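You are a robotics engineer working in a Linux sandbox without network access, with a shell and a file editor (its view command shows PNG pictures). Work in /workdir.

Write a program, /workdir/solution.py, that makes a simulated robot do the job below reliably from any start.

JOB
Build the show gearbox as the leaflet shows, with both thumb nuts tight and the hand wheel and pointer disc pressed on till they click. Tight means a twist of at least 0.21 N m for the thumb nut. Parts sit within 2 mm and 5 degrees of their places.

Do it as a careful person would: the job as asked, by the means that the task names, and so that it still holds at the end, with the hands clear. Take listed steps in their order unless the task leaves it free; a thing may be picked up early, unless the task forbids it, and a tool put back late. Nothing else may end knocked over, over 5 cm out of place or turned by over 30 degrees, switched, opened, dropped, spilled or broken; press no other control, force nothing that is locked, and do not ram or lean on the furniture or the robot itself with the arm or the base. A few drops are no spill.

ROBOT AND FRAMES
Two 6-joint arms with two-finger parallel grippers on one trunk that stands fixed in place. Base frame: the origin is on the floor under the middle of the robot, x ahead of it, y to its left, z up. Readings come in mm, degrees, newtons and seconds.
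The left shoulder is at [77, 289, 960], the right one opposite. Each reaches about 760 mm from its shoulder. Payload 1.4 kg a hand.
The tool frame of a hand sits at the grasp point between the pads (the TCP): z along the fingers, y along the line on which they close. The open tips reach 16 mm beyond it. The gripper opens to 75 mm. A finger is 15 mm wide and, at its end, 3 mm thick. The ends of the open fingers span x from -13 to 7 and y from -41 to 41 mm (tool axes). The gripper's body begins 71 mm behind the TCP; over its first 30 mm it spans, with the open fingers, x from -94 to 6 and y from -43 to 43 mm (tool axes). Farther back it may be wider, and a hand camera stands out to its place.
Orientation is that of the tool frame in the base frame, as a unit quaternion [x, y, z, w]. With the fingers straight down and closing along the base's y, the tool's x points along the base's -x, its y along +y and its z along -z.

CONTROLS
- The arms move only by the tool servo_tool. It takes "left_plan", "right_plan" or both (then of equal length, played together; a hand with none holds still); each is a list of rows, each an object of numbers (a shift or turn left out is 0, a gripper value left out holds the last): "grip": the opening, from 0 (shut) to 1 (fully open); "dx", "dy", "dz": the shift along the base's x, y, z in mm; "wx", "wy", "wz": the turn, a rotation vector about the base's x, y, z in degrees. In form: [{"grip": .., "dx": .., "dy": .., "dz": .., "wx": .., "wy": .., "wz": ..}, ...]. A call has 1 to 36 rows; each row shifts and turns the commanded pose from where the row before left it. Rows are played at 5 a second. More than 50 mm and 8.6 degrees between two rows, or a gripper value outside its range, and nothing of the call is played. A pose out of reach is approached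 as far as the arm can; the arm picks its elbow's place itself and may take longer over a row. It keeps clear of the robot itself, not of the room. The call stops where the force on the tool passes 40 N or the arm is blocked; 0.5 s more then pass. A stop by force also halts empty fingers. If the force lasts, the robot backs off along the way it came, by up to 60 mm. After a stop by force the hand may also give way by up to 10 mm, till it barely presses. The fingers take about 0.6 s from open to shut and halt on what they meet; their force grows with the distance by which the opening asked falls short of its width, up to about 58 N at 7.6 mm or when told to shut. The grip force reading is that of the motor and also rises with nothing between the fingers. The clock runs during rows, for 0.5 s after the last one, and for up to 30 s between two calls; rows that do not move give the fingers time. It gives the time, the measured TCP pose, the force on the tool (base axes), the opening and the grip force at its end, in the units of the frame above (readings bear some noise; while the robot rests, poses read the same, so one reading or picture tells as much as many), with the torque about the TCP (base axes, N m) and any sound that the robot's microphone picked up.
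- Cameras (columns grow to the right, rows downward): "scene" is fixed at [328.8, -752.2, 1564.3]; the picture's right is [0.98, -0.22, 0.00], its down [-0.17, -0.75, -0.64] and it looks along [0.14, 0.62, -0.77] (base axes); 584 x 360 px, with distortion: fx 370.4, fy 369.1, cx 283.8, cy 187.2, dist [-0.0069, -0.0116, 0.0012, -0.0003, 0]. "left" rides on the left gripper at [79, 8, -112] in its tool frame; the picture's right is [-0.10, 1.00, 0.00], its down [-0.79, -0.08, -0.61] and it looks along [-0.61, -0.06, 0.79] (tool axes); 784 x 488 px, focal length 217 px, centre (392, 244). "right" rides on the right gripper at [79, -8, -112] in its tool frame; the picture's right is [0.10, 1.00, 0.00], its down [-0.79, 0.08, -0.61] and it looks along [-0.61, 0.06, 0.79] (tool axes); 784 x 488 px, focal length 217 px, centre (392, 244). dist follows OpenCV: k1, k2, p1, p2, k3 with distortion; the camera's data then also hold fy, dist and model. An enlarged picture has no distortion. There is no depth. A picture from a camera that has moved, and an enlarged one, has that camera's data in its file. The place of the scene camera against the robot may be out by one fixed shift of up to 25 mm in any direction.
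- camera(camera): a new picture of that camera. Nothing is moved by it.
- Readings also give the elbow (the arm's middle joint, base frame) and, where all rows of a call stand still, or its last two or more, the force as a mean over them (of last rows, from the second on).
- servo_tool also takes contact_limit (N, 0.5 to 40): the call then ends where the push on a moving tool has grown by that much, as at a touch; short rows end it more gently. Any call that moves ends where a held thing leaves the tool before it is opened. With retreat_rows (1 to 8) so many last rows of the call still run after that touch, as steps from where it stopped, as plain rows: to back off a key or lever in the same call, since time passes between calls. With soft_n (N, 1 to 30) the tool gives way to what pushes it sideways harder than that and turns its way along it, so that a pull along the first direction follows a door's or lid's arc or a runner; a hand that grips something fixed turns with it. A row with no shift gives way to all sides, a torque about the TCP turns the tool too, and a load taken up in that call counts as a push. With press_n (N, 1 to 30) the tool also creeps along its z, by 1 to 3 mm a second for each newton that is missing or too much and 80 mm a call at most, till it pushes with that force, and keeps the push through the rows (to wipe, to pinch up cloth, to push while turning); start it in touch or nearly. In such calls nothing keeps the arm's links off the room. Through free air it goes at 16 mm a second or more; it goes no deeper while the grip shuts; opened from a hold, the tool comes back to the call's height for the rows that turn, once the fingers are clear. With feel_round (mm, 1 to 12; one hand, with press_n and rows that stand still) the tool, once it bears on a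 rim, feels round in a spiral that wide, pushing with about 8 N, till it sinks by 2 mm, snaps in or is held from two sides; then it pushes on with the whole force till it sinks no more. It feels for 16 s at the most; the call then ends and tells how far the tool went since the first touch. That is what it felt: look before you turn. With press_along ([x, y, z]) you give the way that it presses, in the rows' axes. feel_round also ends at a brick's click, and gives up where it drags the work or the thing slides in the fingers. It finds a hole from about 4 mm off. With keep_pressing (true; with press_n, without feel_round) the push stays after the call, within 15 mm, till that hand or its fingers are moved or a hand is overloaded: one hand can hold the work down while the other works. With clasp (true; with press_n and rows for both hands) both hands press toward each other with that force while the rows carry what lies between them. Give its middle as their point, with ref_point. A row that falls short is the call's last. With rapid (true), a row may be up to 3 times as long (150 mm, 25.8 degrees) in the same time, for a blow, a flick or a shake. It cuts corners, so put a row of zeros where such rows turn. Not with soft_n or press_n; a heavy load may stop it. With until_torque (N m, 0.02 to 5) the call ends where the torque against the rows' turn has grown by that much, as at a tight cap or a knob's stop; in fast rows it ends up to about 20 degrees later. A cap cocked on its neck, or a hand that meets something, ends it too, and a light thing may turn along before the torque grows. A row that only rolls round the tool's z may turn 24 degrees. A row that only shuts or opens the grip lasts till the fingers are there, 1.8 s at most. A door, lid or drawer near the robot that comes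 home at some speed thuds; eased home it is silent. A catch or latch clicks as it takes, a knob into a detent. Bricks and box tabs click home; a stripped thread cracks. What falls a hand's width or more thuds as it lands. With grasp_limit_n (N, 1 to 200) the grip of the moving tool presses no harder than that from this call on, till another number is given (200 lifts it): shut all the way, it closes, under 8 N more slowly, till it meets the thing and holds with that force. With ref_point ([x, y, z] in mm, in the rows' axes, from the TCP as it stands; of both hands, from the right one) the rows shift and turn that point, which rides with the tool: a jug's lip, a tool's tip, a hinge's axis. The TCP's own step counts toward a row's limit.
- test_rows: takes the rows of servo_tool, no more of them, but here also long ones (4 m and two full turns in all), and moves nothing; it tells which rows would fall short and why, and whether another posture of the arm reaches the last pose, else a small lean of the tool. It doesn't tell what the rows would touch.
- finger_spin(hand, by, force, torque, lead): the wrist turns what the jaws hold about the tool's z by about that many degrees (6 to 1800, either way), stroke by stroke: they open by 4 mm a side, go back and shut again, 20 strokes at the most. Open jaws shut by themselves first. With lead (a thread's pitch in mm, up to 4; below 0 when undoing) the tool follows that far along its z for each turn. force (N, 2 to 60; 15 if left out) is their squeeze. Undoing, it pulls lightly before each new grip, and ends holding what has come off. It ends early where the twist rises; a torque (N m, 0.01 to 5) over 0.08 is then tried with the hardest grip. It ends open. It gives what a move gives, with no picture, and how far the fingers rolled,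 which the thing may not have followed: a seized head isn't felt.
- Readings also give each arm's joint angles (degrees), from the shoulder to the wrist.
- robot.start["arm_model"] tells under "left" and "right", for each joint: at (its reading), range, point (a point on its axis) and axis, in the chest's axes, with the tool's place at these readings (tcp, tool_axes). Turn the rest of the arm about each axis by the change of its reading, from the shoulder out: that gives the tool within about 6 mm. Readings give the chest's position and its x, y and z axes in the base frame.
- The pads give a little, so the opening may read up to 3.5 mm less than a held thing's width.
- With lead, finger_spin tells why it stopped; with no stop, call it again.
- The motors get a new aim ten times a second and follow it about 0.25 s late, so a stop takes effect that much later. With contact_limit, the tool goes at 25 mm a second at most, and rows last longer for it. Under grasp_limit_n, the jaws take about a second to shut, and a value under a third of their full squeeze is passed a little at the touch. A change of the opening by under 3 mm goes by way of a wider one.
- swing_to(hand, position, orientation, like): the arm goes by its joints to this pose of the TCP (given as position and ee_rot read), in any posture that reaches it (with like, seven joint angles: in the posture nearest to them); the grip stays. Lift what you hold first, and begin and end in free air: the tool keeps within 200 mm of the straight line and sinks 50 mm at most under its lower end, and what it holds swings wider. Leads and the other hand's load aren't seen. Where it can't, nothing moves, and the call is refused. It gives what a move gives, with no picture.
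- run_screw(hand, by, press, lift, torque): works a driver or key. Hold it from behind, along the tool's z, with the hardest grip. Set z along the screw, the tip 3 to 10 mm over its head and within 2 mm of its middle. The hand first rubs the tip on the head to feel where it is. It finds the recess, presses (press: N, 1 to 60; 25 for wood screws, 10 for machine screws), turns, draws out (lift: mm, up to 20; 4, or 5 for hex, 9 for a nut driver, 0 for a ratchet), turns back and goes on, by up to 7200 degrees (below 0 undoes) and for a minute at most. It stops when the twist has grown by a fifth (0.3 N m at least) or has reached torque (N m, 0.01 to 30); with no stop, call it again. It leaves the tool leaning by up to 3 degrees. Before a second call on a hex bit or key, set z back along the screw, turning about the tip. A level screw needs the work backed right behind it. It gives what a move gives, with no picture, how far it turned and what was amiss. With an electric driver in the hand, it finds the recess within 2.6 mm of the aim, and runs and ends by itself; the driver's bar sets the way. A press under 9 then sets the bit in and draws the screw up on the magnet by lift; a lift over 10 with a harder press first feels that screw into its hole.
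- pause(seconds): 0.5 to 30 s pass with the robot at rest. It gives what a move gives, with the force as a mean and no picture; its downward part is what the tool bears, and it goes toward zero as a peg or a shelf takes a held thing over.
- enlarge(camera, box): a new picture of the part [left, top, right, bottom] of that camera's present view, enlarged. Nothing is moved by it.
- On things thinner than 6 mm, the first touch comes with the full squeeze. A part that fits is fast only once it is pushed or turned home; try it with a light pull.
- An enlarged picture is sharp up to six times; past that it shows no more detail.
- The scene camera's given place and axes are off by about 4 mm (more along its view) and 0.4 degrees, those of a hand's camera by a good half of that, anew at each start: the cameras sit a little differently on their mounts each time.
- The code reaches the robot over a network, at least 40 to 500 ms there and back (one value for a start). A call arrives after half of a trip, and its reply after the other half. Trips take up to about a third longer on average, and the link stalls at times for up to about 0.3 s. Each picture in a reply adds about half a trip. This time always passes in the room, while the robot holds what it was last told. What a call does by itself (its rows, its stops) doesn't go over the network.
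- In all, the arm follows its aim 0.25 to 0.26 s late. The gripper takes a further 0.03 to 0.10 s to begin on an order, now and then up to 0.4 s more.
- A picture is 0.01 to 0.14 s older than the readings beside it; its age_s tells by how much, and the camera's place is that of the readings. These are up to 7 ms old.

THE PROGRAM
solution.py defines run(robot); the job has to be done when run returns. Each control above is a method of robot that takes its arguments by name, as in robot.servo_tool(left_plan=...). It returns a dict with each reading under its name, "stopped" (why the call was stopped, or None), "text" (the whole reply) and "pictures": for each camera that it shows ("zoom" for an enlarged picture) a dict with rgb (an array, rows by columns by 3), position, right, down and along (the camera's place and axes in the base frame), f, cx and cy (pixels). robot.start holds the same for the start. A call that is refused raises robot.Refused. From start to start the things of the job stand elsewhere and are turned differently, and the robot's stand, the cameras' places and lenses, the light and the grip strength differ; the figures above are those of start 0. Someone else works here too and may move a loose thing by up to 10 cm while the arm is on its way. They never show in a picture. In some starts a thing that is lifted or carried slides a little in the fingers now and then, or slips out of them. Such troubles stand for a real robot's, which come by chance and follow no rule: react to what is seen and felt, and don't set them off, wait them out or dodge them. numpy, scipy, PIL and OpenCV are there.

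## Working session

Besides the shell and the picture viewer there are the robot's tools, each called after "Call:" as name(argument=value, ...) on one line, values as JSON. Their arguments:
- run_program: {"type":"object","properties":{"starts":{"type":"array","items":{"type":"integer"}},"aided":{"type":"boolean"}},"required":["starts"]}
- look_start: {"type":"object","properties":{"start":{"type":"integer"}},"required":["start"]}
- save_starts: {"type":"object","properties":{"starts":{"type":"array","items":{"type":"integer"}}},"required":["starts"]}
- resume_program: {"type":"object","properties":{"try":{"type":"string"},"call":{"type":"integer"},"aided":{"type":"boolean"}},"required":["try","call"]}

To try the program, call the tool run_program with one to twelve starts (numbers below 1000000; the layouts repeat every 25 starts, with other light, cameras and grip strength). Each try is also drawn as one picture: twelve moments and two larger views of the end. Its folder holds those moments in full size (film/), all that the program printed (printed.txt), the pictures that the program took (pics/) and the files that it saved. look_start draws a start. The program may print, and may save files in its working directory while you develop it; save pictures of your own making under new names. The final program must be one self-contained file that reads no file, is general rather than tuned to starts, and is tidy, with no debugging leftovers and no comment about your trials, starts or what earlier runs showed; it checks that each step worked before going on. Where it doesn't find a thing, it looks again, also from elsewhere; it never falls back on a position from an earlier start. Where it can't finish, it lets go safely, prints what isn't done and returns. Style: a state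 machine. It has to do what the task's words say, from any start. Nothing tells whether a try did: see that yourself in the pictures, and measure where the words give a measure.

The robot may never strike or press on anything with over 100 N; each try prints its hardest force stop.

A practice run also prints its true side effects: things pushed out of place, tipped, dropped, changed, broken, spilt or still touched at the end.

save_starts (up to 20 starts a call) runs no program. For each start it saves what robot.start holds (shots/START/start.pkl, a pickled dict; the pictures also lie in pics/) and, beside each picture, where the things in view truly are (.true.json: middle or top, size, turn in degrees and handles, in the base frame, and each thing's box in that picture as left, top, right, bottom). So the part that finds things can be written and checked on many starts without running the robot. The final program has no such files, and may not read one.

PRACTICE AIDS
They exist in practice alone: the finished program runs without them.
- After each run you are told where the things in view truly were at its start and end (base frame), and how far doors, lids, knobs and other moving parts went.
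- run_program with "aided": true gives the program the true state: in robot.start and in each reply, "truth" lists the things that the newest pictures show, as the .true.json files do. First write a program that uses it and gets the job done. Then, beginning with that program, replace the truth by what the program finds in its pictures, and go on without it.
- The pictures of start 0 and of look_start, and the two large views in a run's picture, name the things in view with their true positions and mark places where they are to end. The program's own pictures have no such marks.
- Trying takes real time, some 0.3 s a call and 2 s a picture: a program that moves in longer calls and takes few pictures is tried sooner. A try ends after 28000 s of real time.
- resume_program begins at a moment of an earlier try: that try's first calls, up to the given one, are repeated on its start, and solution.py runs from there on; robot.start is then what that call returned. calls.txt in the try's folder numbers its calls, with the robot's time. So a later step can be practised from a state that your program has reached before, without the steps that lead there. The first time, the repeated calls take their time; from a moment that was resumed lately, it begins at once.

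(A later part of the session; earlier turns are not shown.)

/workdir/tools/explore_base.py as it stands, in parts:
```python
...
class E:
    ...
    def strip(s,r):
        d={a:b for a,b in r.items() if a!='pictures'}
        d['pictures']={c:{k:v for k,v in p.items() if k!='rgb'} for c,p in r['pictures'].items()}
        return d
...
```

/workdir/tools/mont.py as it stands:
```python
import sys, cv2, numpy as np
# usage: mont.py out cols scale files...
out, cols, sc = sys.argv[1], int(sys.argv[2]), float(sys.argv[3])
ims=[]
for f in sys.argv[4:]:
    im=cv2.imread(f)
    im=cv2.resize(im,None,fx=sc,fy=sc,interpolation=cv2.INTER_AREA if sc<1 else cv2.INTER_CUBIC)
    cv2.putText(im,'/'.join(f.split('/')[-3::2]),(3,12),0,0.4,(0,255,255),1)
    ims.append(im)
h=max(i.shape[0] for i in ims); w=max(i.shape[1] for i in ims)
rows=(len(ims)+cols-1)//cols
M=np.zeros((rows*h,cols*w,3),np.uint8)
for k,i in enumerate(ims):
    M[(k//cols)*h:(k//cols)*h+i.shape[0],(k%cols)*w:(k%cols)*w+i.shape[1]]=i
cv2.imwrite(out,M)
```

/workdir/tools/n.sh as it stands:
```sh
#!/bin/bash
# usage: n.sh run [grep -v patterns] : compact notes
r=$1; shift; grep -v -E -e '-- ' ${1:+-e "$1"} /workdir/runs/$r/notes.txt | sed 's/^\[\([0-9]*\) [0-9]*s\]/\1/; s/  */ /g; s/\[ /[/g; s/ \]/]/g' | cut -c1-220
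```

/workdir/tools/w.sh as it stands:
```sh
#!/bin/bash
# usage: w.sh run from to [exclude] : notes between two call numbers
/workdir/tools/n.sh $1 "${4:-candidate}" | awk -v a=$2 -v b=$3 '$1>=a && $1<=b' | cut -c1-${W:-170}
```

```bash
cd /workdir && for s in 0 5 8; do echo "== $s"; tools/n.sh 019_start$s 'home|candidate' | tail -13 | cut -c1-150; done; for s in 1 3 4 9 10; do tools/n.sh 019_start$s 'home|candidate' | grep -E "press|verify" | tail -6 | cut -c1-150; done
```

```text
== 0
713 grasp 40.2 57.9 [-0.28 0.59 0.63] [-0.49 0.43 -0.73 0.17 0.03 0.23]
715 carried 40.2 [0.47 -0.19 0.86] [0.12 -2.97 21.52]
718 register right [0.1 -0.22 -0.17] [-0. 0.01 -0.04] 0.64
718 register left [0.11 0.15 -0.36] [0.07 0.04 0.05] 0.75
718 in hand [0.28 0.43 0.51 0.25 0.05 -0.48] 0.93 slid [0.34 0.53 0.42 0.35 0.09 -0.98] 0.93
721 enter [0.43 -0.06 -1.72] [-0.8 0.5 0.8] [-0.57 -0.23 -0.95]
722 enter [-0.16 0.58 -6.18] [1.4 -0.5 0.8] [-0.22 -0.49 -1.52]
723 ! servo_tool heard: snap
723 press 12 [1.13 0.54 -2.53] [0.37 -0.55 10.63] 0.43
730 register right [0.01 -0.03 0.14] [0.02 0.01 0.06] 0.67
730 register left [0.02 0.14 -0.48] [0.05 0.02 0.01] 0.75
730 verify [0.36 -0.12 -0.68 0.47 0.27 0.88] 0.94
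730 === step 22
== 5
593 grasp 40.2 54.5 [-1.35 0.8 1.08] [-0.63 -0.34 -0.48 -0.01 -0.11 0.31]
595 carried 40.2 [-0.03 0.13 0.44] [0.57 -0.17 19.5]
598 register right [0.17 -0.89 -0.07] [-0. 0. -0.14] 0.64
598 register left [-0.57 0.8 -0.61] [0.09 0.03 -0.06] 0.67
598 in hand [0.84 0.94 -0.22 0.7 0.11 0.01] 0.87 slid [1.24 1.46 -0.76 0.98 0.02 0.07] 0.9
601 enter [-0.06 0.3 -1.72] [1.4 0.2 2.4] [-0.13 -0.35 -1.13]
602 enter [-0.13 0.32 -6.73] [1.3 -0.3 1.] [0.05 -0.55 -1.07]
603 ! servo_tool heard: snap
603 press 12 [0.86 0.6 -1.81] [-0.83 -0.06 10.6] 0.54
610 register right [-0.29 0.13 0.08] [0.02 0.01 0.06] 0.66
610 register left [-0.42 0.79 -0.68] [0.07 0.02 -0.12] 0.67
610 verify [0.47 -0.09 -1.48 0.78 0.2 0.66] 0.95
610 === step 22
== 8
605 hover [-0.71 -0.19 -0.14 0.06 -0.01 0.2] 0.97
610 grasp 40.6 55.0 [-2.3 -0.16 0.47] [-0.92 -0.04 -0.58 0.25 -0.23 -0.08]
612 carried 40.6 [0.91 0.24 0.78] [0.16 -2.1 21.14]
615 register right [-0.21 -0.42 -0.21] [-0.04 -0.03 -0.13] 0.74
615 register left [0.38 0.65 -0.16] [0.09 0.04 0.09] 0.68
615 in hand [0.3 0.7 0.4 0.52 -0.28 -0.27] 0.91 slid [0.45 0.89 0.25 0.74 -0.4 -0.56] 0.92
618 enter [-0.21 0.51 -3.] [-1.3 -2. 0.] [0.28 -0.42 0.9]
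619 ! servo_tool heard: snap
619 press 12 [0.87 1.18 -2.21] [-0.11 -0.41 9.14] 0.63
627 register right [0.14 0.64 0.31] [0.05 0.01 0.1] 0.76
627 register left [0.21 0.31 -0.45] [0.05 0.03 -0.01] 0.67
627 verify [0.14 0.15 -0.51 0.54 0.34 -0.25] 0.95
627 === step 22
551 verify [0.03 -0.05 0.31 -0.11 0.01 -1.18] 0.76
578 verify [0.06 0.03 0.42 -0.08 -0.16 -2.08] 0.77
596 press 12 [1.25 0.87 -1.17] [0.25 0.01 9.59] 0.56
603 verify [0.31 -0.09 0. 0.12 0.08 -0.04] 0.77
621 press 12 [1.93 0.81 -1.94] [-0.2 -0.32 9.58] 0.26
628 verify [0.62 -0.3 -0.35 0.56 0.33 0.38] 0.94
651 verify [0.1 -0.1 0.3 -0.11 -0.11 1.13] 0.85
681 verify [0.09 -0.02 0.39 0.18 -0.18 0.16] 0.81
708 press 12 [0.16 1.1 -1.92] [0.13 -0.19 9.78] 0.74
715 verify [0.45 -0.02 -0.04 0.06 -0.01 -1.04] 0.81
731 press 12 [1.15 0.5 -2.47] [0.04 -0.15 9.] 0.13
739 verify [0.26 0.19 -0.32 0.43 0.38 0.47] 0.97
579 verify [0.28 -0.03 0.01 -0.24 -0.1 1.15] 0.75
606 verify [0.2 -0.03 0.25 -0.1 -0.06 -0.97] 0.78
627 press 12 [0.81 1.59 -1.99] [0.22 -0.44 9.26] 0.68
634 verify [0.22 0.19 -0.21 -0.05 0.03 -1.23] 0.8
651 press 12 [1.52 1.09 -2.24] [-2.22 -1.13 10.84] 0.94
658 verify [0.41 0.09 -0.28 0.49 0.22 0.99] 0.83
584 verify [0.09 0.01 0.17 -0.05 0.02 1.36] 0.82
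609 verify [0.07 -0.06 0.02 -0.09 0.12 -2.3] 0.79
626 press 12 [1.29 0.46 -1.78] [0.04 -0.1 9.97] 0.74
634 verify [0.2 -0.16 -0.64 -0.03 0.21 0.62] 0.82
652 press 12 [1.62 0.78 -1.81] [-0.78 -0.61 10.68] 0.29
659 verify [0.51 -0.18 -0.36 0.7 0.28 0.98] 0.91
726 verify [0.3 0.06 0.28 0.21 -0.29 -0.78] 0.83
753 verify [0.14 0.05 0.55 0.07 -0.23 -1.23] 0.85
780 press 12 [0.62 0.23 -2.37] [1.23 0.72 9.54] 1.01
787 verify [-0.02 0.23 -0.38 0.06 0.04 -0.2] 0.79
805 press 12 [1.35 0.11 -2.77] [-0.66 -0.53 9.57] 0.68
812 verify [0.21 0.11 -0.63 0.64 0.34 -0.08] 0.92
```

```bash
cd /workdir && tools/w.sh 019_start7 470 503; ls runs/019_start7/*.jpg | sed -n '45,56p'
```

```text
470 grasp 26.8 56.1 [-0.43 -0.14 0.64] [0.08 -0.42 -0.13 0.02 0.01 0.11]
472 carried 26.8 [-1.49 -0.82 -0.18] [1.78 -2.23 31.66]
475 register right [-0.52 -0.23 -0.18] [-0.09 -0.05 -0.03] 0.95
475 register left [-0.25 0.52 -0.39] [0.06 0.04 0.05] 0.64
475 in hand [-0.34 -0.34 0.75 0.03 -0.16 -0.03] 0.91 slid [-0.5 -0.53 0.96 0.02 -0.18 -0.03] 0.91
475 home [1.94 -2.29 4.09] [0.08 0.4 -0.03] [-1.49 -0.82 -0.18]
476 home [0.5 -0.22 2.48] [-0.04 0.09 0.12] [1.2 0.6 -0.6]
477 home [1.56 0.14 2.04] [-0.12 0.21 0.19] [-0.2 -0.2 0.6]
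478 home [-0.31 0.3 -4.1] [0.07 -0.08 -0.14] [5.9 4.2 -0.8]
479 home [-1.07 -0.8 -1.33] [0.2 -0.35 -0.15] [-2.4 -3. -1.8]
480 home [-0.09 -0.06 2.52] [-0.02 0.09 -0.13] [7. 4.4 -0.9]
481 home [-1.5 -0.42 -0.85] [-0.21 -0.03 0.02] [1.2 -0.1 0.7]
482 home [-0.53 0.44 0.36] [-0.26 -0.01 0.05] [-2.1 -1.9 -0.7]
483 enter [0.19 -1.24 -0.81] [-4.8 -4.3 -0.8] [-1.24 2.23 -0.82]
484 enter [1.48 0.33 -5.36] [0.4 0.2 0.2] [-1.21 0.33 -1.07]
485 down [1.42 1.35 6.82] [4.9 3.1 0.4] [0.17 -1.05 -0.73]
486 down [1.66 1.88 4.8] [3.1 3.9 3.] [-0.64 -0.81 -4.57]
487 down [1.64 1.77 3.95] [0.2 -0.3 6.2] [-0.63 -0.64 -9.07]
487 lowered 3.95
488 lowered 4.29
489 lowered 4.26
490 lowered 3.91
491 lowered 3.74
492 lowered 3.78
499 register right [0.03 -0.12 -0.04] [0.04 0.02 -0.] 0.9
499 register left [-0.24 0.46 -0.34] [0.04 0.04 0.07] 0.67
499 verify [0.16 -0.07 7.95 0.3 -0.13 0.25] 0.57
499 SETBACK bush not home yet
499 === step 14
499 plan bush [450.34 18.13 809.48] left [-30. 20.] [-43.04 20.03] 3.48 
500 ! servo_tool STOP stopped in row 4 (right hand): the held thing left the tool; the commanded pose is now the measured one
503 hover [-3.03 -1.97 -0.23 0.01 -0.02 -0.37] 0.04
503 SETBACK bush not where it was
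runs/019_start7/sk0499_verify.jpg
runs/019_start7/sk0503_hover.jpg
runs/019_start7/sk0556_hover.jpg
runs/019_start7/sk0569_hand.jpg
runs/019_start7/sk0594_verify.jpg
runs/019_start7/sk0596_hover.jpg
runs/019_start7/sk0606_hand.jpg
runs/019_start7/sk0631_verify.jpg
runs/019_start7/sk0633_hover.jpg
runs/019_start7/sk0644_hand.jpg
runs/019_start7/sk0661_verify.jpg
runs/019_start7/sk0663_hover.jpg
```

```bash
cd /workdir && cd runs/019_start7 && python ../../tools/mont.py /workdir/view/a.png 1 0.9 sk0475_hand.jpg sk0499_verify.jpg sk0594_verify.jpg && cd ../.. && tools/w.sh 019_start7 503 800 'home|candidate|register|enter|carried' | uniq -f1 -w8
```

```text
503 hover [-3.03 -1.97 -0.23 0.01 -0.02 -0.37] 0.04
503 SETBACK bush not where it was
554 stock shaft holder 0.97; base 0.76; hand wheel 0.94; bush 0.93; thumb nut 0.91; pointer disc 0.90; thumb nut 0.95; bridge rest 0.80;
554 found shaft holder [525. 227. 751.] 1.24; hand wheel [483. -397. 760.] 1.31; bush [249. -155. 747.] 1.27; thumb nut [610. 299. 747.] 1.24; pointer disc [486. -256. 74
554 === step 14
554 plan bush [249.46 -155.17 746.84] left [-60. 20.] [-31.28 20.06] 2.85 
556 hover [-0.27 0.13 -0.04 -0.06 0.05 -0.3] 0.84
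564 grasp 26.4 55.4 [-0.92 1.91 0.11] [0.11 0.39 0.15 -0.17 -0.06 -0.01]
569 in hand [0.38 -0.27 -0.16 -0.06 -0.15 -0.08] 0.87 slid [0.49 -0.34 -0.25 -0.06 -0.17 -0.21] 0.87
581 down [0.36 -0.41 13.29] [3.6 -2.8 5.8] [-0.23 0.29 -6.93]
582 lowered 12.6
594 verify [0.45 -0.11 14.3 0.03 0. 0.11] 0.89
594 === step 14
594 plan bush [449.83 18.5 815.74] left [-30. 20.] [-43.07 20.] 3.48 
596 hover [0.28 0.01 -0.01 -0.03 0.03 -0.43] 0.89
601 grasp 26.4 56.2 [-1.92 1.47 0.4] [-0.66 -0.59 -0.93 0.08 -0.24 0.09]
606 in hand [1.09 -0.94 0.55 0.05 -0.29 -0.09] 0.89 slid [1.36 -1.21 0.31 0.06 -0.31 -0.27] 0.89
618 down [-0.73 1.07 13.32] [-0.2 -0.8 6.2] [-0.31 -0.91 -7.09]
619 lowered 12.83
631 verify [0.36 -0.08 14.58 -0.04 0.14 -0.06] 0.68
631 === step 14
631 plan bush [449.88 18.34 816.28] left [-30. 20.] [-43.06 20.1] 3.49 
633 hover [-0.25 0.23 -0.13 0.01 -0.01 -0.31] 0.91
639 grasp 26.0 56.1 [0.63 -0.39 1.1] [-0.67 -0.62 0.35 0.03 -0.06 0.14]
644 in hand [1.3 -1.23 -0.7 1.16 1.37 -0.1] 0.86 slid [1.87 -1.83 -1.33 1.25 1.5 -0.14] 0.86
648 down [0.46 -1.05 13.84] [-3.2 1.4 2.1] [-0.1 1.5 -5.39]
649 lowered 13.48
661 verify [0.36 0.01 14.4 0.01 0.05 -0.49] 0.68
661 === step 14
661 plan bush [450.29 18.74 816.09] left [-30. 20.] [-42.32 20.07] 3.49 
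663 hover [-0.14 -0.78 0. -0. 0.01 -0.43] 0.91
668 grasp 26.8 55.7 [-2.01 1.01 0.59] [-0.24 0.02 -0.12 0.03 -0.03 0.09]
673 in hand [0.73 -0.46 -0.31 0.31 -0.53 -0.04] 0.86 slid [0.97 -0.68 -0.55 0.36 -0.6 -0.13] 0.86
681 down [0.52 -0.49 13.41] [0.6 0.7 3.7] [-0.22 0.9 -5.69]
682 lowered 12.4
694 verify [0.33 0.03 14.93 0.03 0.09 -0.26] 0.61
694 === step 14
694 plan bush [449.63 18.3 816.62] left [-30. 20.] [-42.86 20.1] 3.49 
696 hover [-0.05 0.3 -0.13 0.01 0.01 0.29] 0.92
700 grasp 26.0 55.9 [2.25 -1.04 1.] [0.14 -0.06 -0.9 -0.2 0.12 -0.02]
705 in hand [0.91 -0.79 -0.19 0.17 -0.18 -0.02] 0.88 slid [1.21 -1.09 -0.5 0.19 -0.2 -0.03] 0.88
710 down [1.11 -1.11 14.27] [0.2 0.1 5.2] [-0.74 1.4 -9.83]
710 lowered 14.27
722 verify [0.28 0.06 14.64 0.02 0.05 -0.27] 0.66
722 === step 14
722 plan bush [450.16 19.19 816.19] left [-30. 20.] [-42.67 20.04] 3.48 
724 hover [-0.26 -0.75 -0.03 -0.01 0.04 0.27] 0.9
729 grasp 26.8 56.2 [2.46 -1.64 1.29] [-0.67 -0.43 -1.34 0.34 0.12 0.31]
734 in hand [1.04 -0.93 0.43 -0.18 -0.08 -0.06] 0.88 slid [1.3 -1.2 0.18 -0.19 -0.08 -0.12] 0.88
745 down [-0.12 -0.05 13.7] [-1.5 0.7 2.3] [0.36 1.4 -6.02]
746 lowered 13.03
758 verify [0.33 0.02 14.77 0.05 0.09 0.38] 0.65
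758 === step 14
758 plan bush [450.24 19.28 816.25] left [-30. 20.] [-28.51 20.1] 3.49 
760 hover [-0.44 -1.04 -0.04 -0. 0.02 0.17] 0.91
765 grasp 26.0 56.0 [1.19 -0.62 1.04] [0.07 0.31 -1.52 -0.3 0.17 0.02]
770 in hand [0.76 -0.29 0.08 0.45 -0.36 -0.] 0.85 slid [0.97 -0.4 -0.08 0.53 -0.41 -0.06] 0.84
776 down [0.63 -0.57 13.33] [0.2 1.3 6.3] [-0.93 1.3 -11.03]
776 lowered 13.33
788 verify [0.15 -0.22 0.45 0.05 0.18 0.78] 0.73
788 === step 15
788 SETBACK bush no grasp reaches it
790 ! servo_tool heard: thud, thud
```

View /workdir/view/a.png

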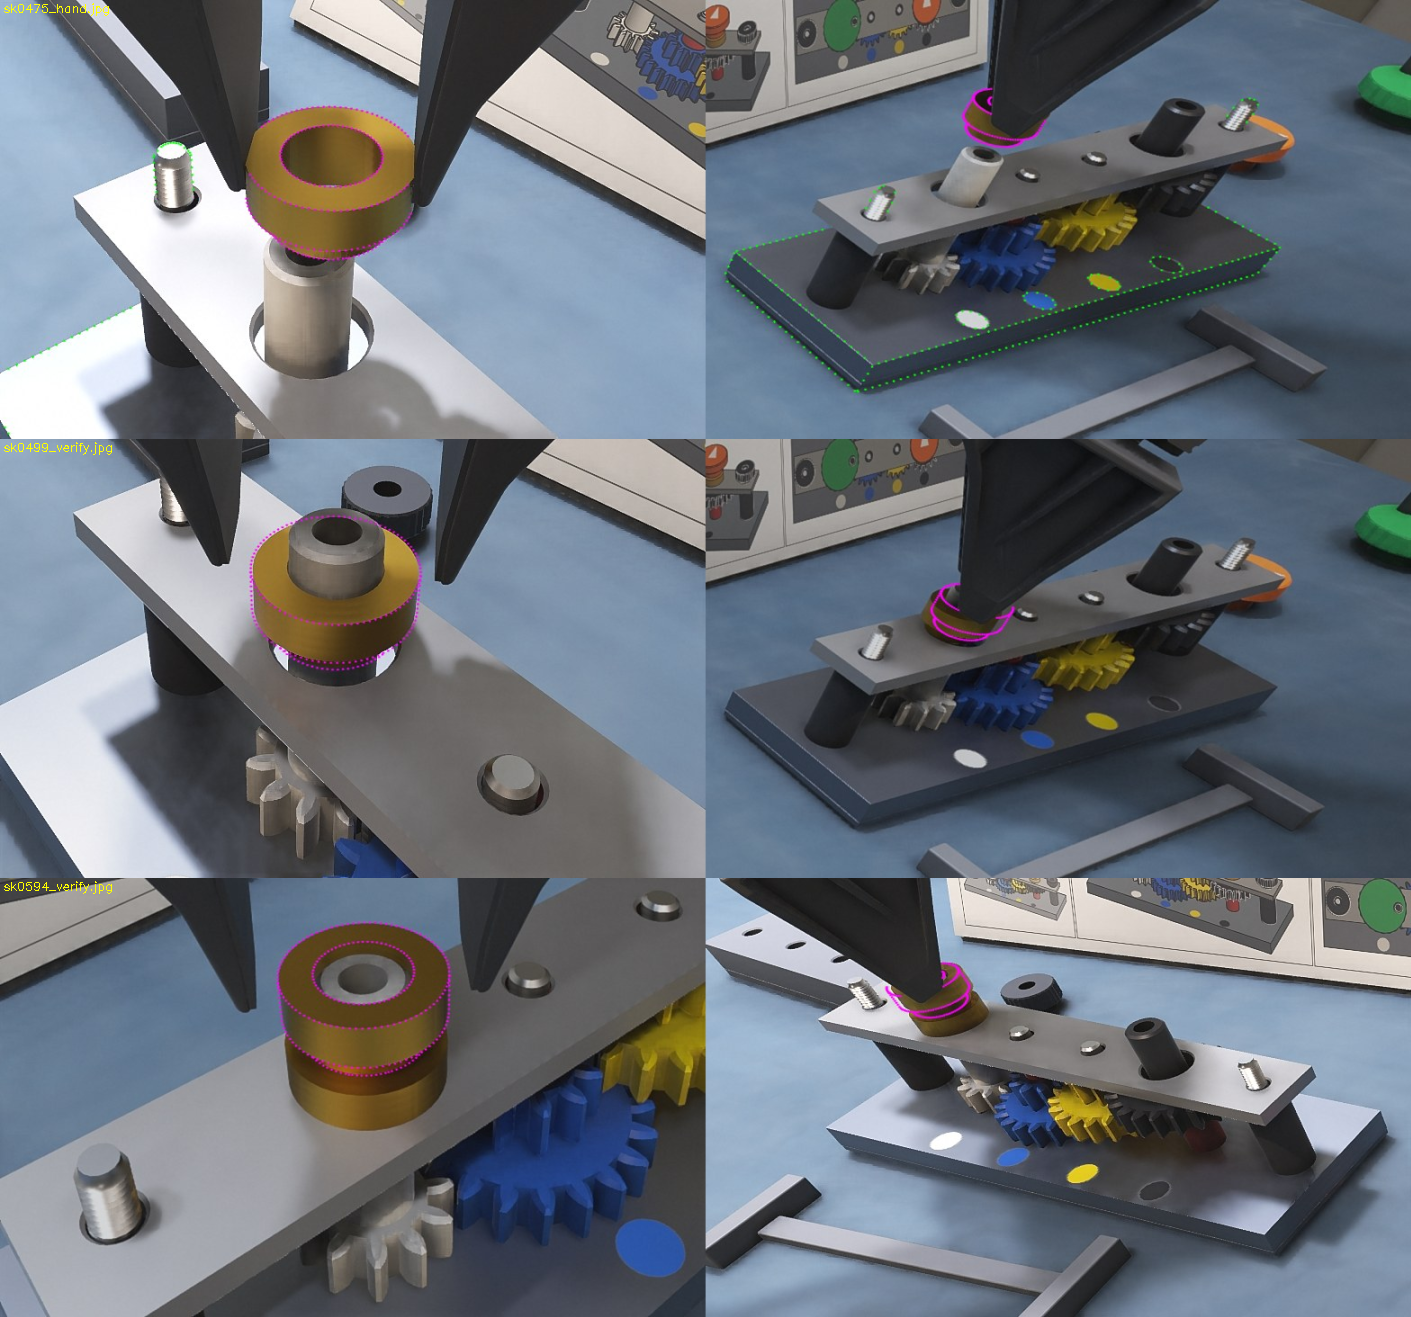

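```bash
cd /workdir && tools/w.sh 019_start0 583 625 'home|candidate|register|carried'; tools/w.sh 019_start6 497 575 'home|candidate|register|carried';  for s in 1 3 4 5 8 9 10; do tools/n.sh 019_start$s | sed -n '/=== step 14/,/=== step 16/p' | grep -E "lowered" | tr '\n' ';'; echo; done; cd runs; python ../tools/mont.py /workdir/view/a.png 1 0.9 019_start0/sk0598_verify.jpg 019_start6/sk0512_verify.jpg 019_start6/sk05[345]*_verify.jpg
```

```text
583 enter [0.08 -0.45 -5.36] [-3.1 -1.6 -0.5] [0.3 -0.49 -0.53]
584 down [-0.57 -0.56 6.83] [-3.9 -1.2 0.4] [0.58 0.54 -0.69]
585 down [1. -0.9 4.88] [0.3 0.2 3.5] [-1.12 1.66 -4.62]
586 down [1.11 -0.91 4.68] [0.8 0.9 5.7] [-1.12 1.3 -9.45]
586 lowered 4.68
587 lowered 4.37
588 lowered 4.0
589 lowered 4.05
590 lowered 3.83
591 lowered 3.84
598 verify [0.27 0.1 5.13 0.1 -2.43 -0.09] 0.9
598 === step 15
598 plan bush [447.12 -203.69 806.46] right [15. 12.] [17.79 9.61] 2.92 
600 hover [-0.18 0.59 -0.01 0.02 -0.18 -0.42] 0.9
605 grasp 26.7 58.1 [1.61 -0.25 1.08] [-0.08 0.48 -0.48 -0.34 -0.04 0.04]
610 in hand [0.78 0.39 -0.11 1.18 -0.68 -0.02] 0.72 slid [1.07 0.55 -0.42 1.41 -0.72 -0.31] 0.71
617 enter [-0.2 -0.3 -1.31] [-4.8 -0.7 -0.5] [0.42 0.02 -0.85]
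618 enter [-0.16 -0.38 -5.02] [1. 0.4 -0.5] [0.36 0.98 -2.15]
619 down [-0.13 -0.56 7.27] [-0.4 0.4 -0.6] [-0.02 0.18 -0.83]
620 down [1.37 -0.33 4.89] [-1.6 0.4 1.4] [-1.32 0.03 -4.82]
621 down [1.57 -0.62 4.6] [0. 0. 3.9] [-1.33 -0.33 -9.55]
621 lowered 4.6
623 down [0.22 -0.05 -0.67] [1. 0.3 4.9] [-0.8 -1.09 -11.32]
623 lowered -0.67
497 enter [-0.17 0.56 -1.17] [2.1 1.2 0.] [0.34 -0.56 -0.88]
498 enter [0.7 0.8 -4.56] [-0.1 -0.2 0.2] [-0.33 -1.16 -2.47]
499 down [1.03 1.57 13.24] [6.3 3.7 4.4] [-1.24 0.88 -6.3]
500 down [1.72 1.67 4.19] [2.3 0.4 5.9] [-0.9 -0.67 -9.48]
500 lowered 4.19
501 lowered 3.7
502 lowered 3.74
503 lowered 3.4
504 lowered 3.61
505 lowered 3.65
512 verify [-0.03 0.32 6.97 0.57 -1.16 -1.03] 0.57
512 === step 14
512 plan bush [507.99 -38.1 808.66] right [30. 20.] [33.13 18.7] 3.92 
514 hover [0.52 -1.15 -0.12 0.12 -0.16 1.04] 0.94
519 grasp 25.9 58.2 [-1.45 -0.41 0.42] [0.66 0.03 -0.08 0.18 -0.12 0.22]
524 in hand [1.26 0.78 -1.33 -0.36 1.01 0.05] 0.92 slid [2. 1.3 -2.09 -0.37 1.12 0.06] 0.91
527 enter [0.92 0.22 -0.23] [0.7 1.4 -0.3] [-0.63 -0.36 -0.58]
528 enter [-0.51 0.34 -6.44] [1.3 1.7 -0.8] [0.19 -0.65 0.65]
529 down [0.46 0.51 13.86] [1.8 0.4 5.] [-0.82 0.08 -8.4]
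529 lowered 13.86
530 lowered 13.13
531 lowered 13.84
532 lowered 13.33
533 lowered 13.02
534 lowered 13.29
541 verify [0.14 0.15 -0.37 -0.07 0.1 0.22] 0.87
541 === step 15
541 plan bush [550.6 -414.16 746.6] right [-15. 20.] [13.09 20.07] 2.82 
543 hover [0.54 -0.33 0.15 -0.05 -0.08 -0.32] 0.9
548 grasp 26.6 58.2 [-3.07 0.67 0.76] [-0.71 0.38 -0.38 -0. -0.15 0.28]
553 in hand [0.1 0.02 0.45 0.03 -0.21 0.08] 0.85 slid [0.05 0. 0.51 0.02 -0.23 0.18] 0.85
556 enter [0.51 1.07 -0.51] [-4. -1.7 0.6] [0.16 -1.63 -0.32]
557 enter [0.36 -0.5 -7.] [-1.2 0.5 0.2] [-0.48 0.39 1.19]
558 down [0.64 -0.33 5.81] [-0.7 0.7 0.2] [-0.35 0.21 -1.34]
559 down [0.81 -0.92 4.63] [-0.7 -0.1 2.9] [-0.28 0.05 -5.17]
560 down [0.83 -0.39 3.82] [1.8 0.7 7.4] [-0.6 0.3 -9.68]
560 lowered 3.82
561 lowered 4.03
562 lowered 3.8
563 lowered 3.91
564 lowered 3.95
565 lowered 3.76
572 verify [0.25 -0.49 7.25 -0.18 -1.05 -1.28] 0.48
572 === step 15
572 plan bush [506.78 -159.01 808.75] right [15. 20.] [18.12 19.] 3.33 
574 hover [0.55 -0.49 -0.03 -0.08 -0.15 -0.13] 0.88
479 lowered -0.68;519 lowered -1.05;
591 lowered -0.94;614 lowered 4.03;616 lowered -1.45;
521 lowered -1.04;546 lowered -1.05;
468 lowered 4.55;470 lowered -1.22;496 lowered -1.11;
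483 lowered -0.7;507 lowered 13.02;508 lowered 12.73;509 lowered 12.93;510 lowered 12.74;511 lowered 12.45;513 lowered -0.29;
474 lowered -0.83;551 lowered 11.95;552 lowered 3.47;553 lowered -0.91;
612 lowered -0.87;637 lowered -0.62;
```

View /workdir/view/a.png

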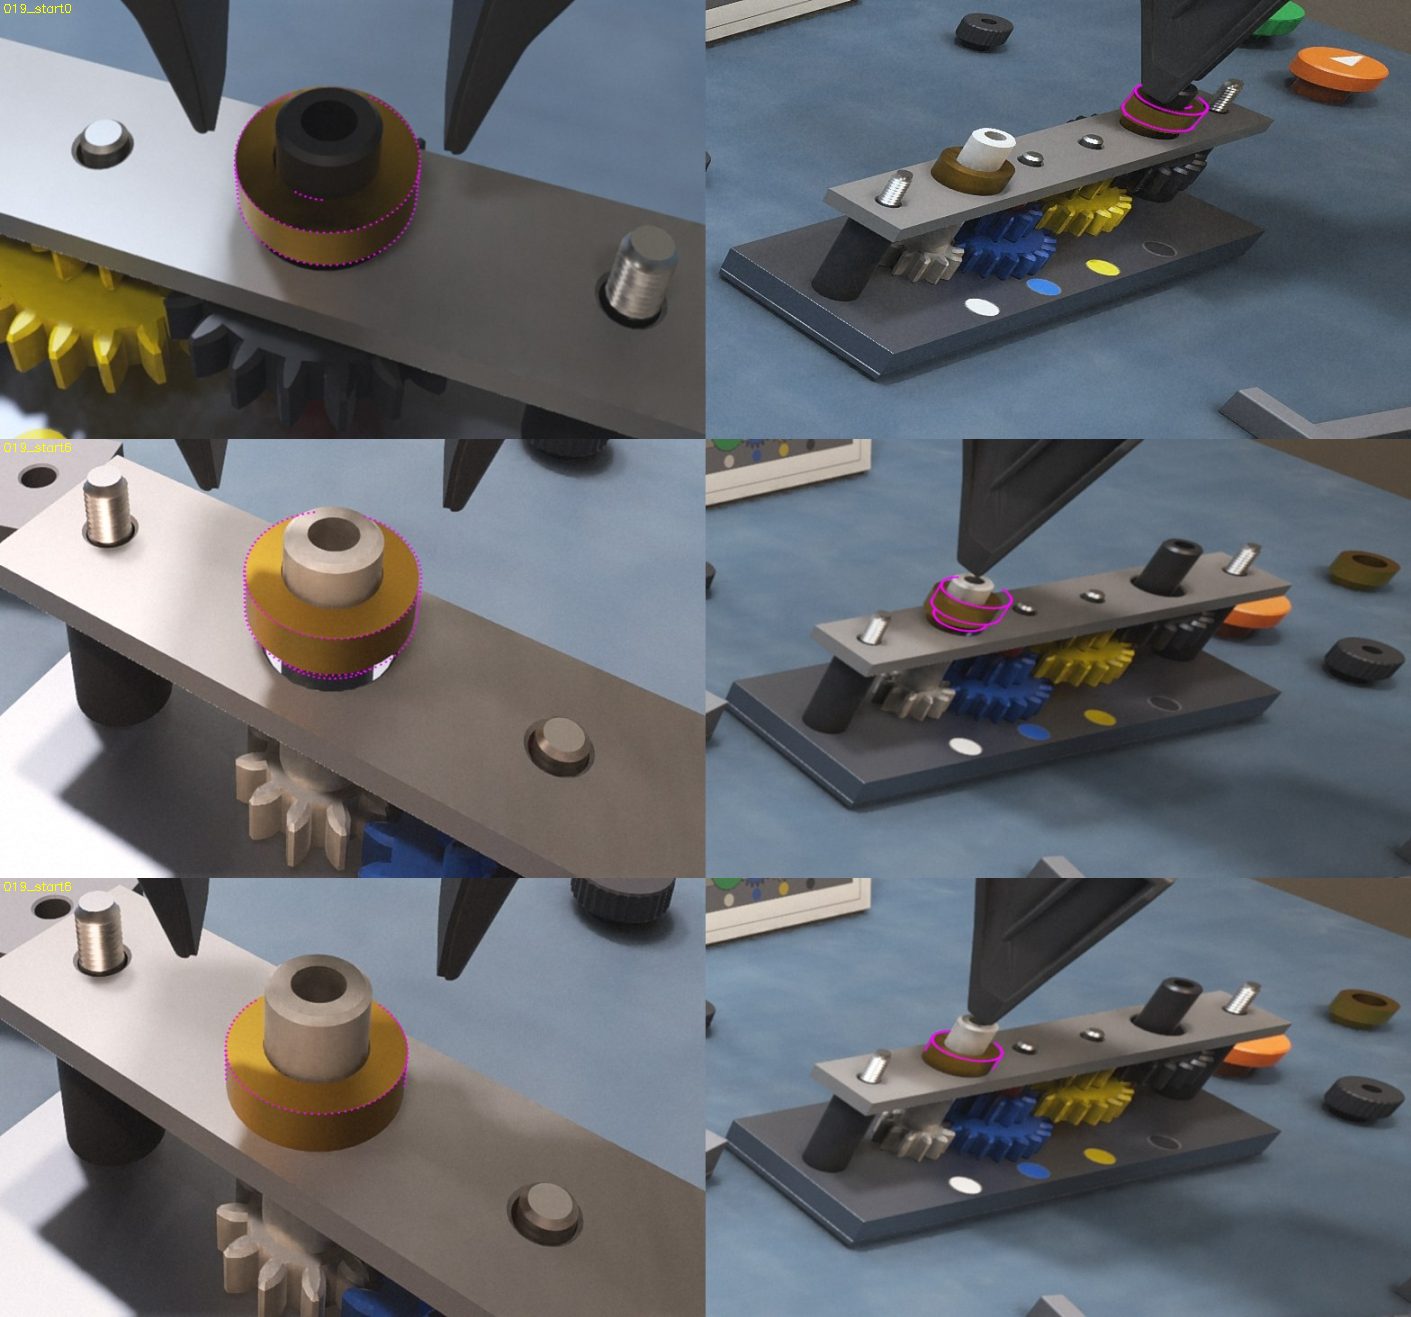

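```bash
cd /workdir && cat > tools/stats.py <<'E'
import sys,re,glob,numpy as np
np.set_printoptions(precision=2,suppress=True,linewidth=200)
num=lambda s:[float(x) for x in re.findall(r'-?\d+\.?\d*(?:e-?\d+)?',s)]
S={}
for f in sorted(sum((glob.glob(f'/workdir/runs/{r}*/notes.txt') for r in sys.argv[1:]),[])):
    run=f.split('/')[-2]; kind=None
    for l in open(f):
        m=re.match(r'\[(\d+) \d+s\] +(.*)',l)
        if not m: continue
        n,t=m.groups()
        if t.startswith('plan'): kind=t[5:t.index('[')].strip()
        for key in('hover','in hand','verify','grasp','register'):
            if t.startswith(key):
                v=num(t); S.setdefault((key,kind),[]).append(v)
                odd={'hover':lambda:max(map(abs,v[:3]))>2 or v[6]<.62,'in hand':lambda:max(map(abs,v[:5]))>1.6 or v[6]<.62 or v[13]>v[6]+.04,'verify':lambda:max(map(abs,v[:3]))>1.2 or v[6]<.62,'grasp':lambda:max(map(abs,v[5:8]))>1.8,'register':lambda:max(map(abs,v[:3]))>2 or v[6]<.45}[key]()
                if odd: print(run,n,kind,re.sub(' +',' ',t)[:120])
for kind in dict.fromkeys(k for _,k in S):
    print(f'{kind:20s}',*(f'{key} {np.min([v[6] for v in S[key,kind]]):.2f}/{np.median([v[6] for v in S[key,kind]]):.2f}' for key in('hover','in hand','verify') if (key,kind) in S),'open',np.percentile([v[0] for v in S['grasp',kind]],[0,50,100]),'vz',np.percentile([v[2] for v in S.get(('verify',kind),[[0]*3])],[0,50,100]))
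E
python tools/stats.py 019 | grep -v "start7 [5-9].. bush"; tools/w.sh 019_start4 176 190 'candidate|register'; grep -m1 STOP runs/019_start4/notes.txt
```

```text
019_start0 216 long spacer hover [-0.53 0.43 0. -0. -0. -0.03] 0.0
019_start0 274 long spacer grasp 14.3 58.1 [0.31 0.26 0.32] [ 1.89 0.28 -0.55 -0.17 0.39 0.06]
019_start0 362 blue double gear verify [ 0.15 0.03 0.49 -0.04 0.12 -0.11] 0.56
019_start0 598 bush verify [ 0.27 0.1 5.13 0.1 -2.43 -0.09] 0.9
019_start10 72 shaft in hand [ 0.03 -0.24 1.71 0.02 0.15 -0.28] 0.98 slid [-0.09 -0.16 1.89 0.02 0.15 -1.14] 0.98
019_start10 151 shaft grasp 6.8 50.1 [1.72 0.15 0.02] [ 1.83 0.33 -0.24 0.08 0.62 -0.01]
019_start10 187 short spacer grasp 14.3 49.5 [-2.86 -1.56 0.27] [ 2.83 0.63 3.18 0.05 0.09 -0.01]
019_start10 624 bush grasp 26.9 49.9 [-5.35 -2.55 0.06] [3.96 0.42 3.07 0.1 0.46 0.03]
019_start10 629 bush in hand [-1.53 -0.42 -2.62 -0.44 0.06 0.14] 0.93 slid [-1.63 -0.46 -2.63 -0.47 0.05 0.32] 0.93
019_start10 736 thumb nut grasp 26.5 50.0 [-1.79 -0.78 0.42] [ 2.12 -0.39 0.45 -0. 0.14 0.01]
019_start3 174 short spacer grasp 14.5 59.8 [-0.27 0.13 0.53] [ 2.63 -0.19 -0.35 -0.04 0.59 -0.01]
019_start3 608 bush in hand [ 0.1 0.23 1.73 -0.17 0.08 -0.19] 0.91 slid [-0.12 0.09 1.99 -0.19 0.08 -0.28] 0.91
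019_start3 694 hand wheel grasp 50.5 59.7 [-1.08 -0.05 0.01] [-2.23 -0.96 -0.05 0.12 -0.4 0.13]
019_start3 699 hand wheel register right [ 2.04 -1.39 0.06] [-0. -0.02 -0.16] 0.82
019_start4 71 shaft grasp 6.8 54.1 [-4.89 1.98 -0.41] [ 3.08 -0.73 3.33 -0.04 -0. 0.02]
019_start4 206 short spacer in hand [ 0.36 0.14 -0.5 -0.13 0.48 -0.04] 0.56 slid [ 0.7 0.26 -0.92 -0.45 1.43 -0.27] 0.62
019_start4 242 long spacer in hand [ 0.18 -0.02 -0.36 -0.25 0.19 0.04] 0.78 slid [ 0.51 0.06 -0.56 -0.4 0.33 0.08] 0.87
019_start4 259 long spacer verify [ 0. -0.09 -2.63 0.07 -0.01 0.42] 0.86
019_start4 379 short spacer in hand [-0.68 -0.4 -0.84 -0.34 0.47 -0.01] 0.77 slid [-0.23 -0.11 -1.35 -0.99 1.16 0.13] 0.87
019_start4 641 pointer disc grasp 40.6 53.7 [-1.05 0.27 0.46] [-0.75 0.72 -1.98 -0.06 0.01 -0.06]
019_start5 148 shaft verify [ 0.14 -0.02 -2.19 0. 0.22 0.03] 0.85
019_start5 176 shaft verify [ 0.09 0.07 -2.43 0.01 0.23 -0.11] 0.89
019_start5 188 short spacer in hand [ 1.38 0.4 1.72 -0.36 0.46 -0. ] 0.62 slid [ 0.45 -0.04 2.72 -0.87 0.84 0.01] 0.62
019_start5 216 long spacer in hand [ 0.46 -0.12 0.13 -0.01 -0.07 0.16] 0.84 slid [ 0.52 -0.15 0.09 0.41 0.63 0.4 ] 0.93
019_start5 245 input pinion in hand [ 1.61 0.63 -0.21 -0.07 -0.08 0.1 ] 0.86 slid [ 2.02 0.81 -0.66 -0.1 -0.03 0.08] 0.86
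019_start5 306 yellow double gear in hand [-0.44 0.06 0.93 0.47 0.11 -0. ] 0.65 slid [-0.25 0.18 0.68 0.4 0.24 0.07] 0.77
019_start5 370 output gear verify [ 0.06 0.02 -1.34 0.01 0.17 0.04] 0.77
019_start5 437 bridge plate in hand [ 0.1 1.67 -0.39 0.4 0.41 0.1 ] 0.81 slid [ 0.13 1.18 -0.34 0.39 0.42 0.08] 0.84
019_start5 502 bush verify [ 0.08 0.13 -1.28 0.07 0.13 0.13] 0.87
019_start5 543 thumb nut in hand [ 0.57 -0.09 1.14 0.09 -0.82 -0.15] 0.55 slid [ 1.89 -0.05 -0.09 -0.15 -1.53 0.01] 0.77
019_start5 610 pointer disc verify [ 0.47 -0.09 -1.48 0.78 0.2 0.66] 0.95
019_start6 169 shaft grasp 6.7 58.3 [-1.77 -1.49 -0.17] [-0.24 -1.96 -0.41 0.33 0.08 0.08]
019_start6 366 short spacer verify [ 0.28 -0.2 -0.93 0.13 0.01 0.65] 0.5
019_start6 392 output gear verify [ 0.02 0.09 0.9 -0. -0.14 -0.02] 0.51
019_start6 512 bush verify [-0.03 0.32 6.97 0.57 -1.16 -1.03] 0.57
019_start6 572 bush verify [ 0.25 -0.49 7.25 -0.18 -1.05 -1.28] 0.48
019_start6 579 bush grasp 25.9 58.6 [-3.34 -1.27 0.53] [-1.86 -0.38 0.08 0.06 -0.51 -0.02]
019_start6 584 bush in hand [ 1.9 0.38 1.01 0.11 -0.72 -0.18] 0.56 slid [ 5.28 1.6 -1.85 -0.02 -0.91 -0.28] 0.92
019_start7 140 shaft register left [-1.77 -2.05 -0.03] [-0.01 0.03 -0.27] 0.78
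019_start7 153 shaft in hand [-0.62 0.45 -2.03 0.39 0.45 -0.05] 0.95 slid [-0.53 0.37 -2.21 0.44 0.49 0. ] 0.95
019_start7 499 bush verify [ 0.16 -0.07 7.95 0.3 -0.13 0.25] 0.57
019_start8 532 thumb nut in hand [ 0.46 -0.3 1.87 -0.12 -0.37 0.03] 0.87 slid [ 0.42 -0.27 1.95 -0.12 -0.41 0.14] 0.87
019_start8 581 hand wheel grasp 50.3 55.0 [0.27 0.1 0.12] [ 2.31 0.02 0.94 -0. 0.34 0.06]
019_start8 586 hand wheel in hand [-0.07 0.13 -1.73 0.35 -0.17 -0.48] 0.9 slid [ 0.06 0.34 -1.93 0.39 -0.21 -0.61] 0.9
019_start9 297 yellow double gear grasp 30.4 56.1 [ 2.56 -0.69 0.36] [ 2.08 -1.01 -0.44 0.17 0.39 -0.2 ]
019_start9 482 bush hover [-2.45 1.2 -0.19 -0. -0. -0.02] 0.1
shaft                hover 0.86/0.96 in hand 0.85/0.97 verify 0.80/0.94 open [6.5 6.7 6.8] vz [-2.43 -0.16  0.16]
short spacer         hover 0.77/0.92 in hand 0.56/0.82 verify 0.50/0.95 open [14.2  14.55 14.8 ] vz [-0.93  0.09  0.95]
long spacer          hover 0.00/0.92 in hand 0.75/0.83 verify 0.86/0.96 open [14.3 14.6 14.7] vz [-2.63  0.15  0.35]
input pinion         hover 0.80/0.93 in hand 0.81/0.86 verify 0.76/0.93 open [14.7  14.85 15.  ] vz [-0.59  0.21  0.35]
blue double gear     hover 0.67/0.78 in hand 0.69/0.77 verify 0.56/0.79 open [30.1  30.25 30.4 ] vz [-0.69  0.21  0.49]
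yellow double gear   hover 0.71/0.83 in hand 0.65/0.81 verify 0.65/0.81 open [30.2  30.25 30.4 ] vz [0.24 0.53 0.9 ]
output gear          hover 0.68/0.80 in hand 0.76/0.79 verify 0.51/0.79 open [14.7 14.9 15. ] vz [-1.34 -0.21  0.9 ]
pillar               hover 0.86/0.92 in hand 0.76/0.91 verify 0.81/0.96 open [18.2  18.55 18.9 ] vz [-0.71  0.01  0.6 ]
bridge plate         hover 0.77/0.84 in hand 0.81/0.85 verify 0.85/0.91 open [35.2  35.35 35.5 ] vz [-0.31 -0.01  0.24]
bush                 hover 0.04/0.91 in hand 0.56/0.88 verify 0.48/0.87 open [25.9 26.6 26.9] vz [-1.28  0.18 14.93]
thumb nut            hover 0.62/0.71 in hand 0.55/0.82 verify 0.75/0.78 open [26.2 26.5 26.8] vz [-0.08  0.21  0.65]
hand wheel           hover 0.79/0.81 in hand 0.77/0.85 verify 0.77/0.81 open [50.2 50.4 50.7] vz [-0.8  -0.15  0.11]
pointer disc         hover 0.88/0.97 in hand 0.74/0.92 verify 0.83/0.94 open [40.1  40.35 40.6 ] vz [-1.48 -0.43 -0.28]
176 enter [0.9 -1.27 -0.52] [0.6 0.3 0.4] [-0.39 0.74 -0.72]
177 enter [1.44 -0.94 -1.75] [1.3 -0.9 3.3] [-0.9 1.25 -5.]
178 enter [0.75 -1.07 -2.06] [0. 0.6 3.] [-1.94 1.16 -8.81]
179 enter [0.93 -0.17 -2.63] [-5.7 8.5 2.3] [-2.66 0.99 -8.27]
180 down [1.39 -0.49 8.04] [-1.4 2. 6.1] [0.43 0.84 -7.08]
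181 down [1.32 -0.62 7.66] [-2.3 1.4 6.8] [0.58 0.72 -13.94]
181 lowered 7.66
182 lowered 7.3
183 lowered 6.94
184 lowered 6.86
185 ! servo_tool STOP stopped in row 2 (left hand): the force on the tool passed its limit at 40 N (the readings are from after the stop); the commanded pose is now the m
186 down [0.18 -1.27 -1.41] [-5.4 5.8 3.4] [0.98 0.34 -3.62]
187 down [-0. -1.51 -1.43] [-0.2 1. 4.5] [1.17 0.56 -8.64]
187 lowered -1.43
[185 579s]   ! servo_tool STOP stopped in row 2 (left hand): the force on the tool passed its limit at 40 N (the readings are from after the stop); the commanded pose is now the measured one
```

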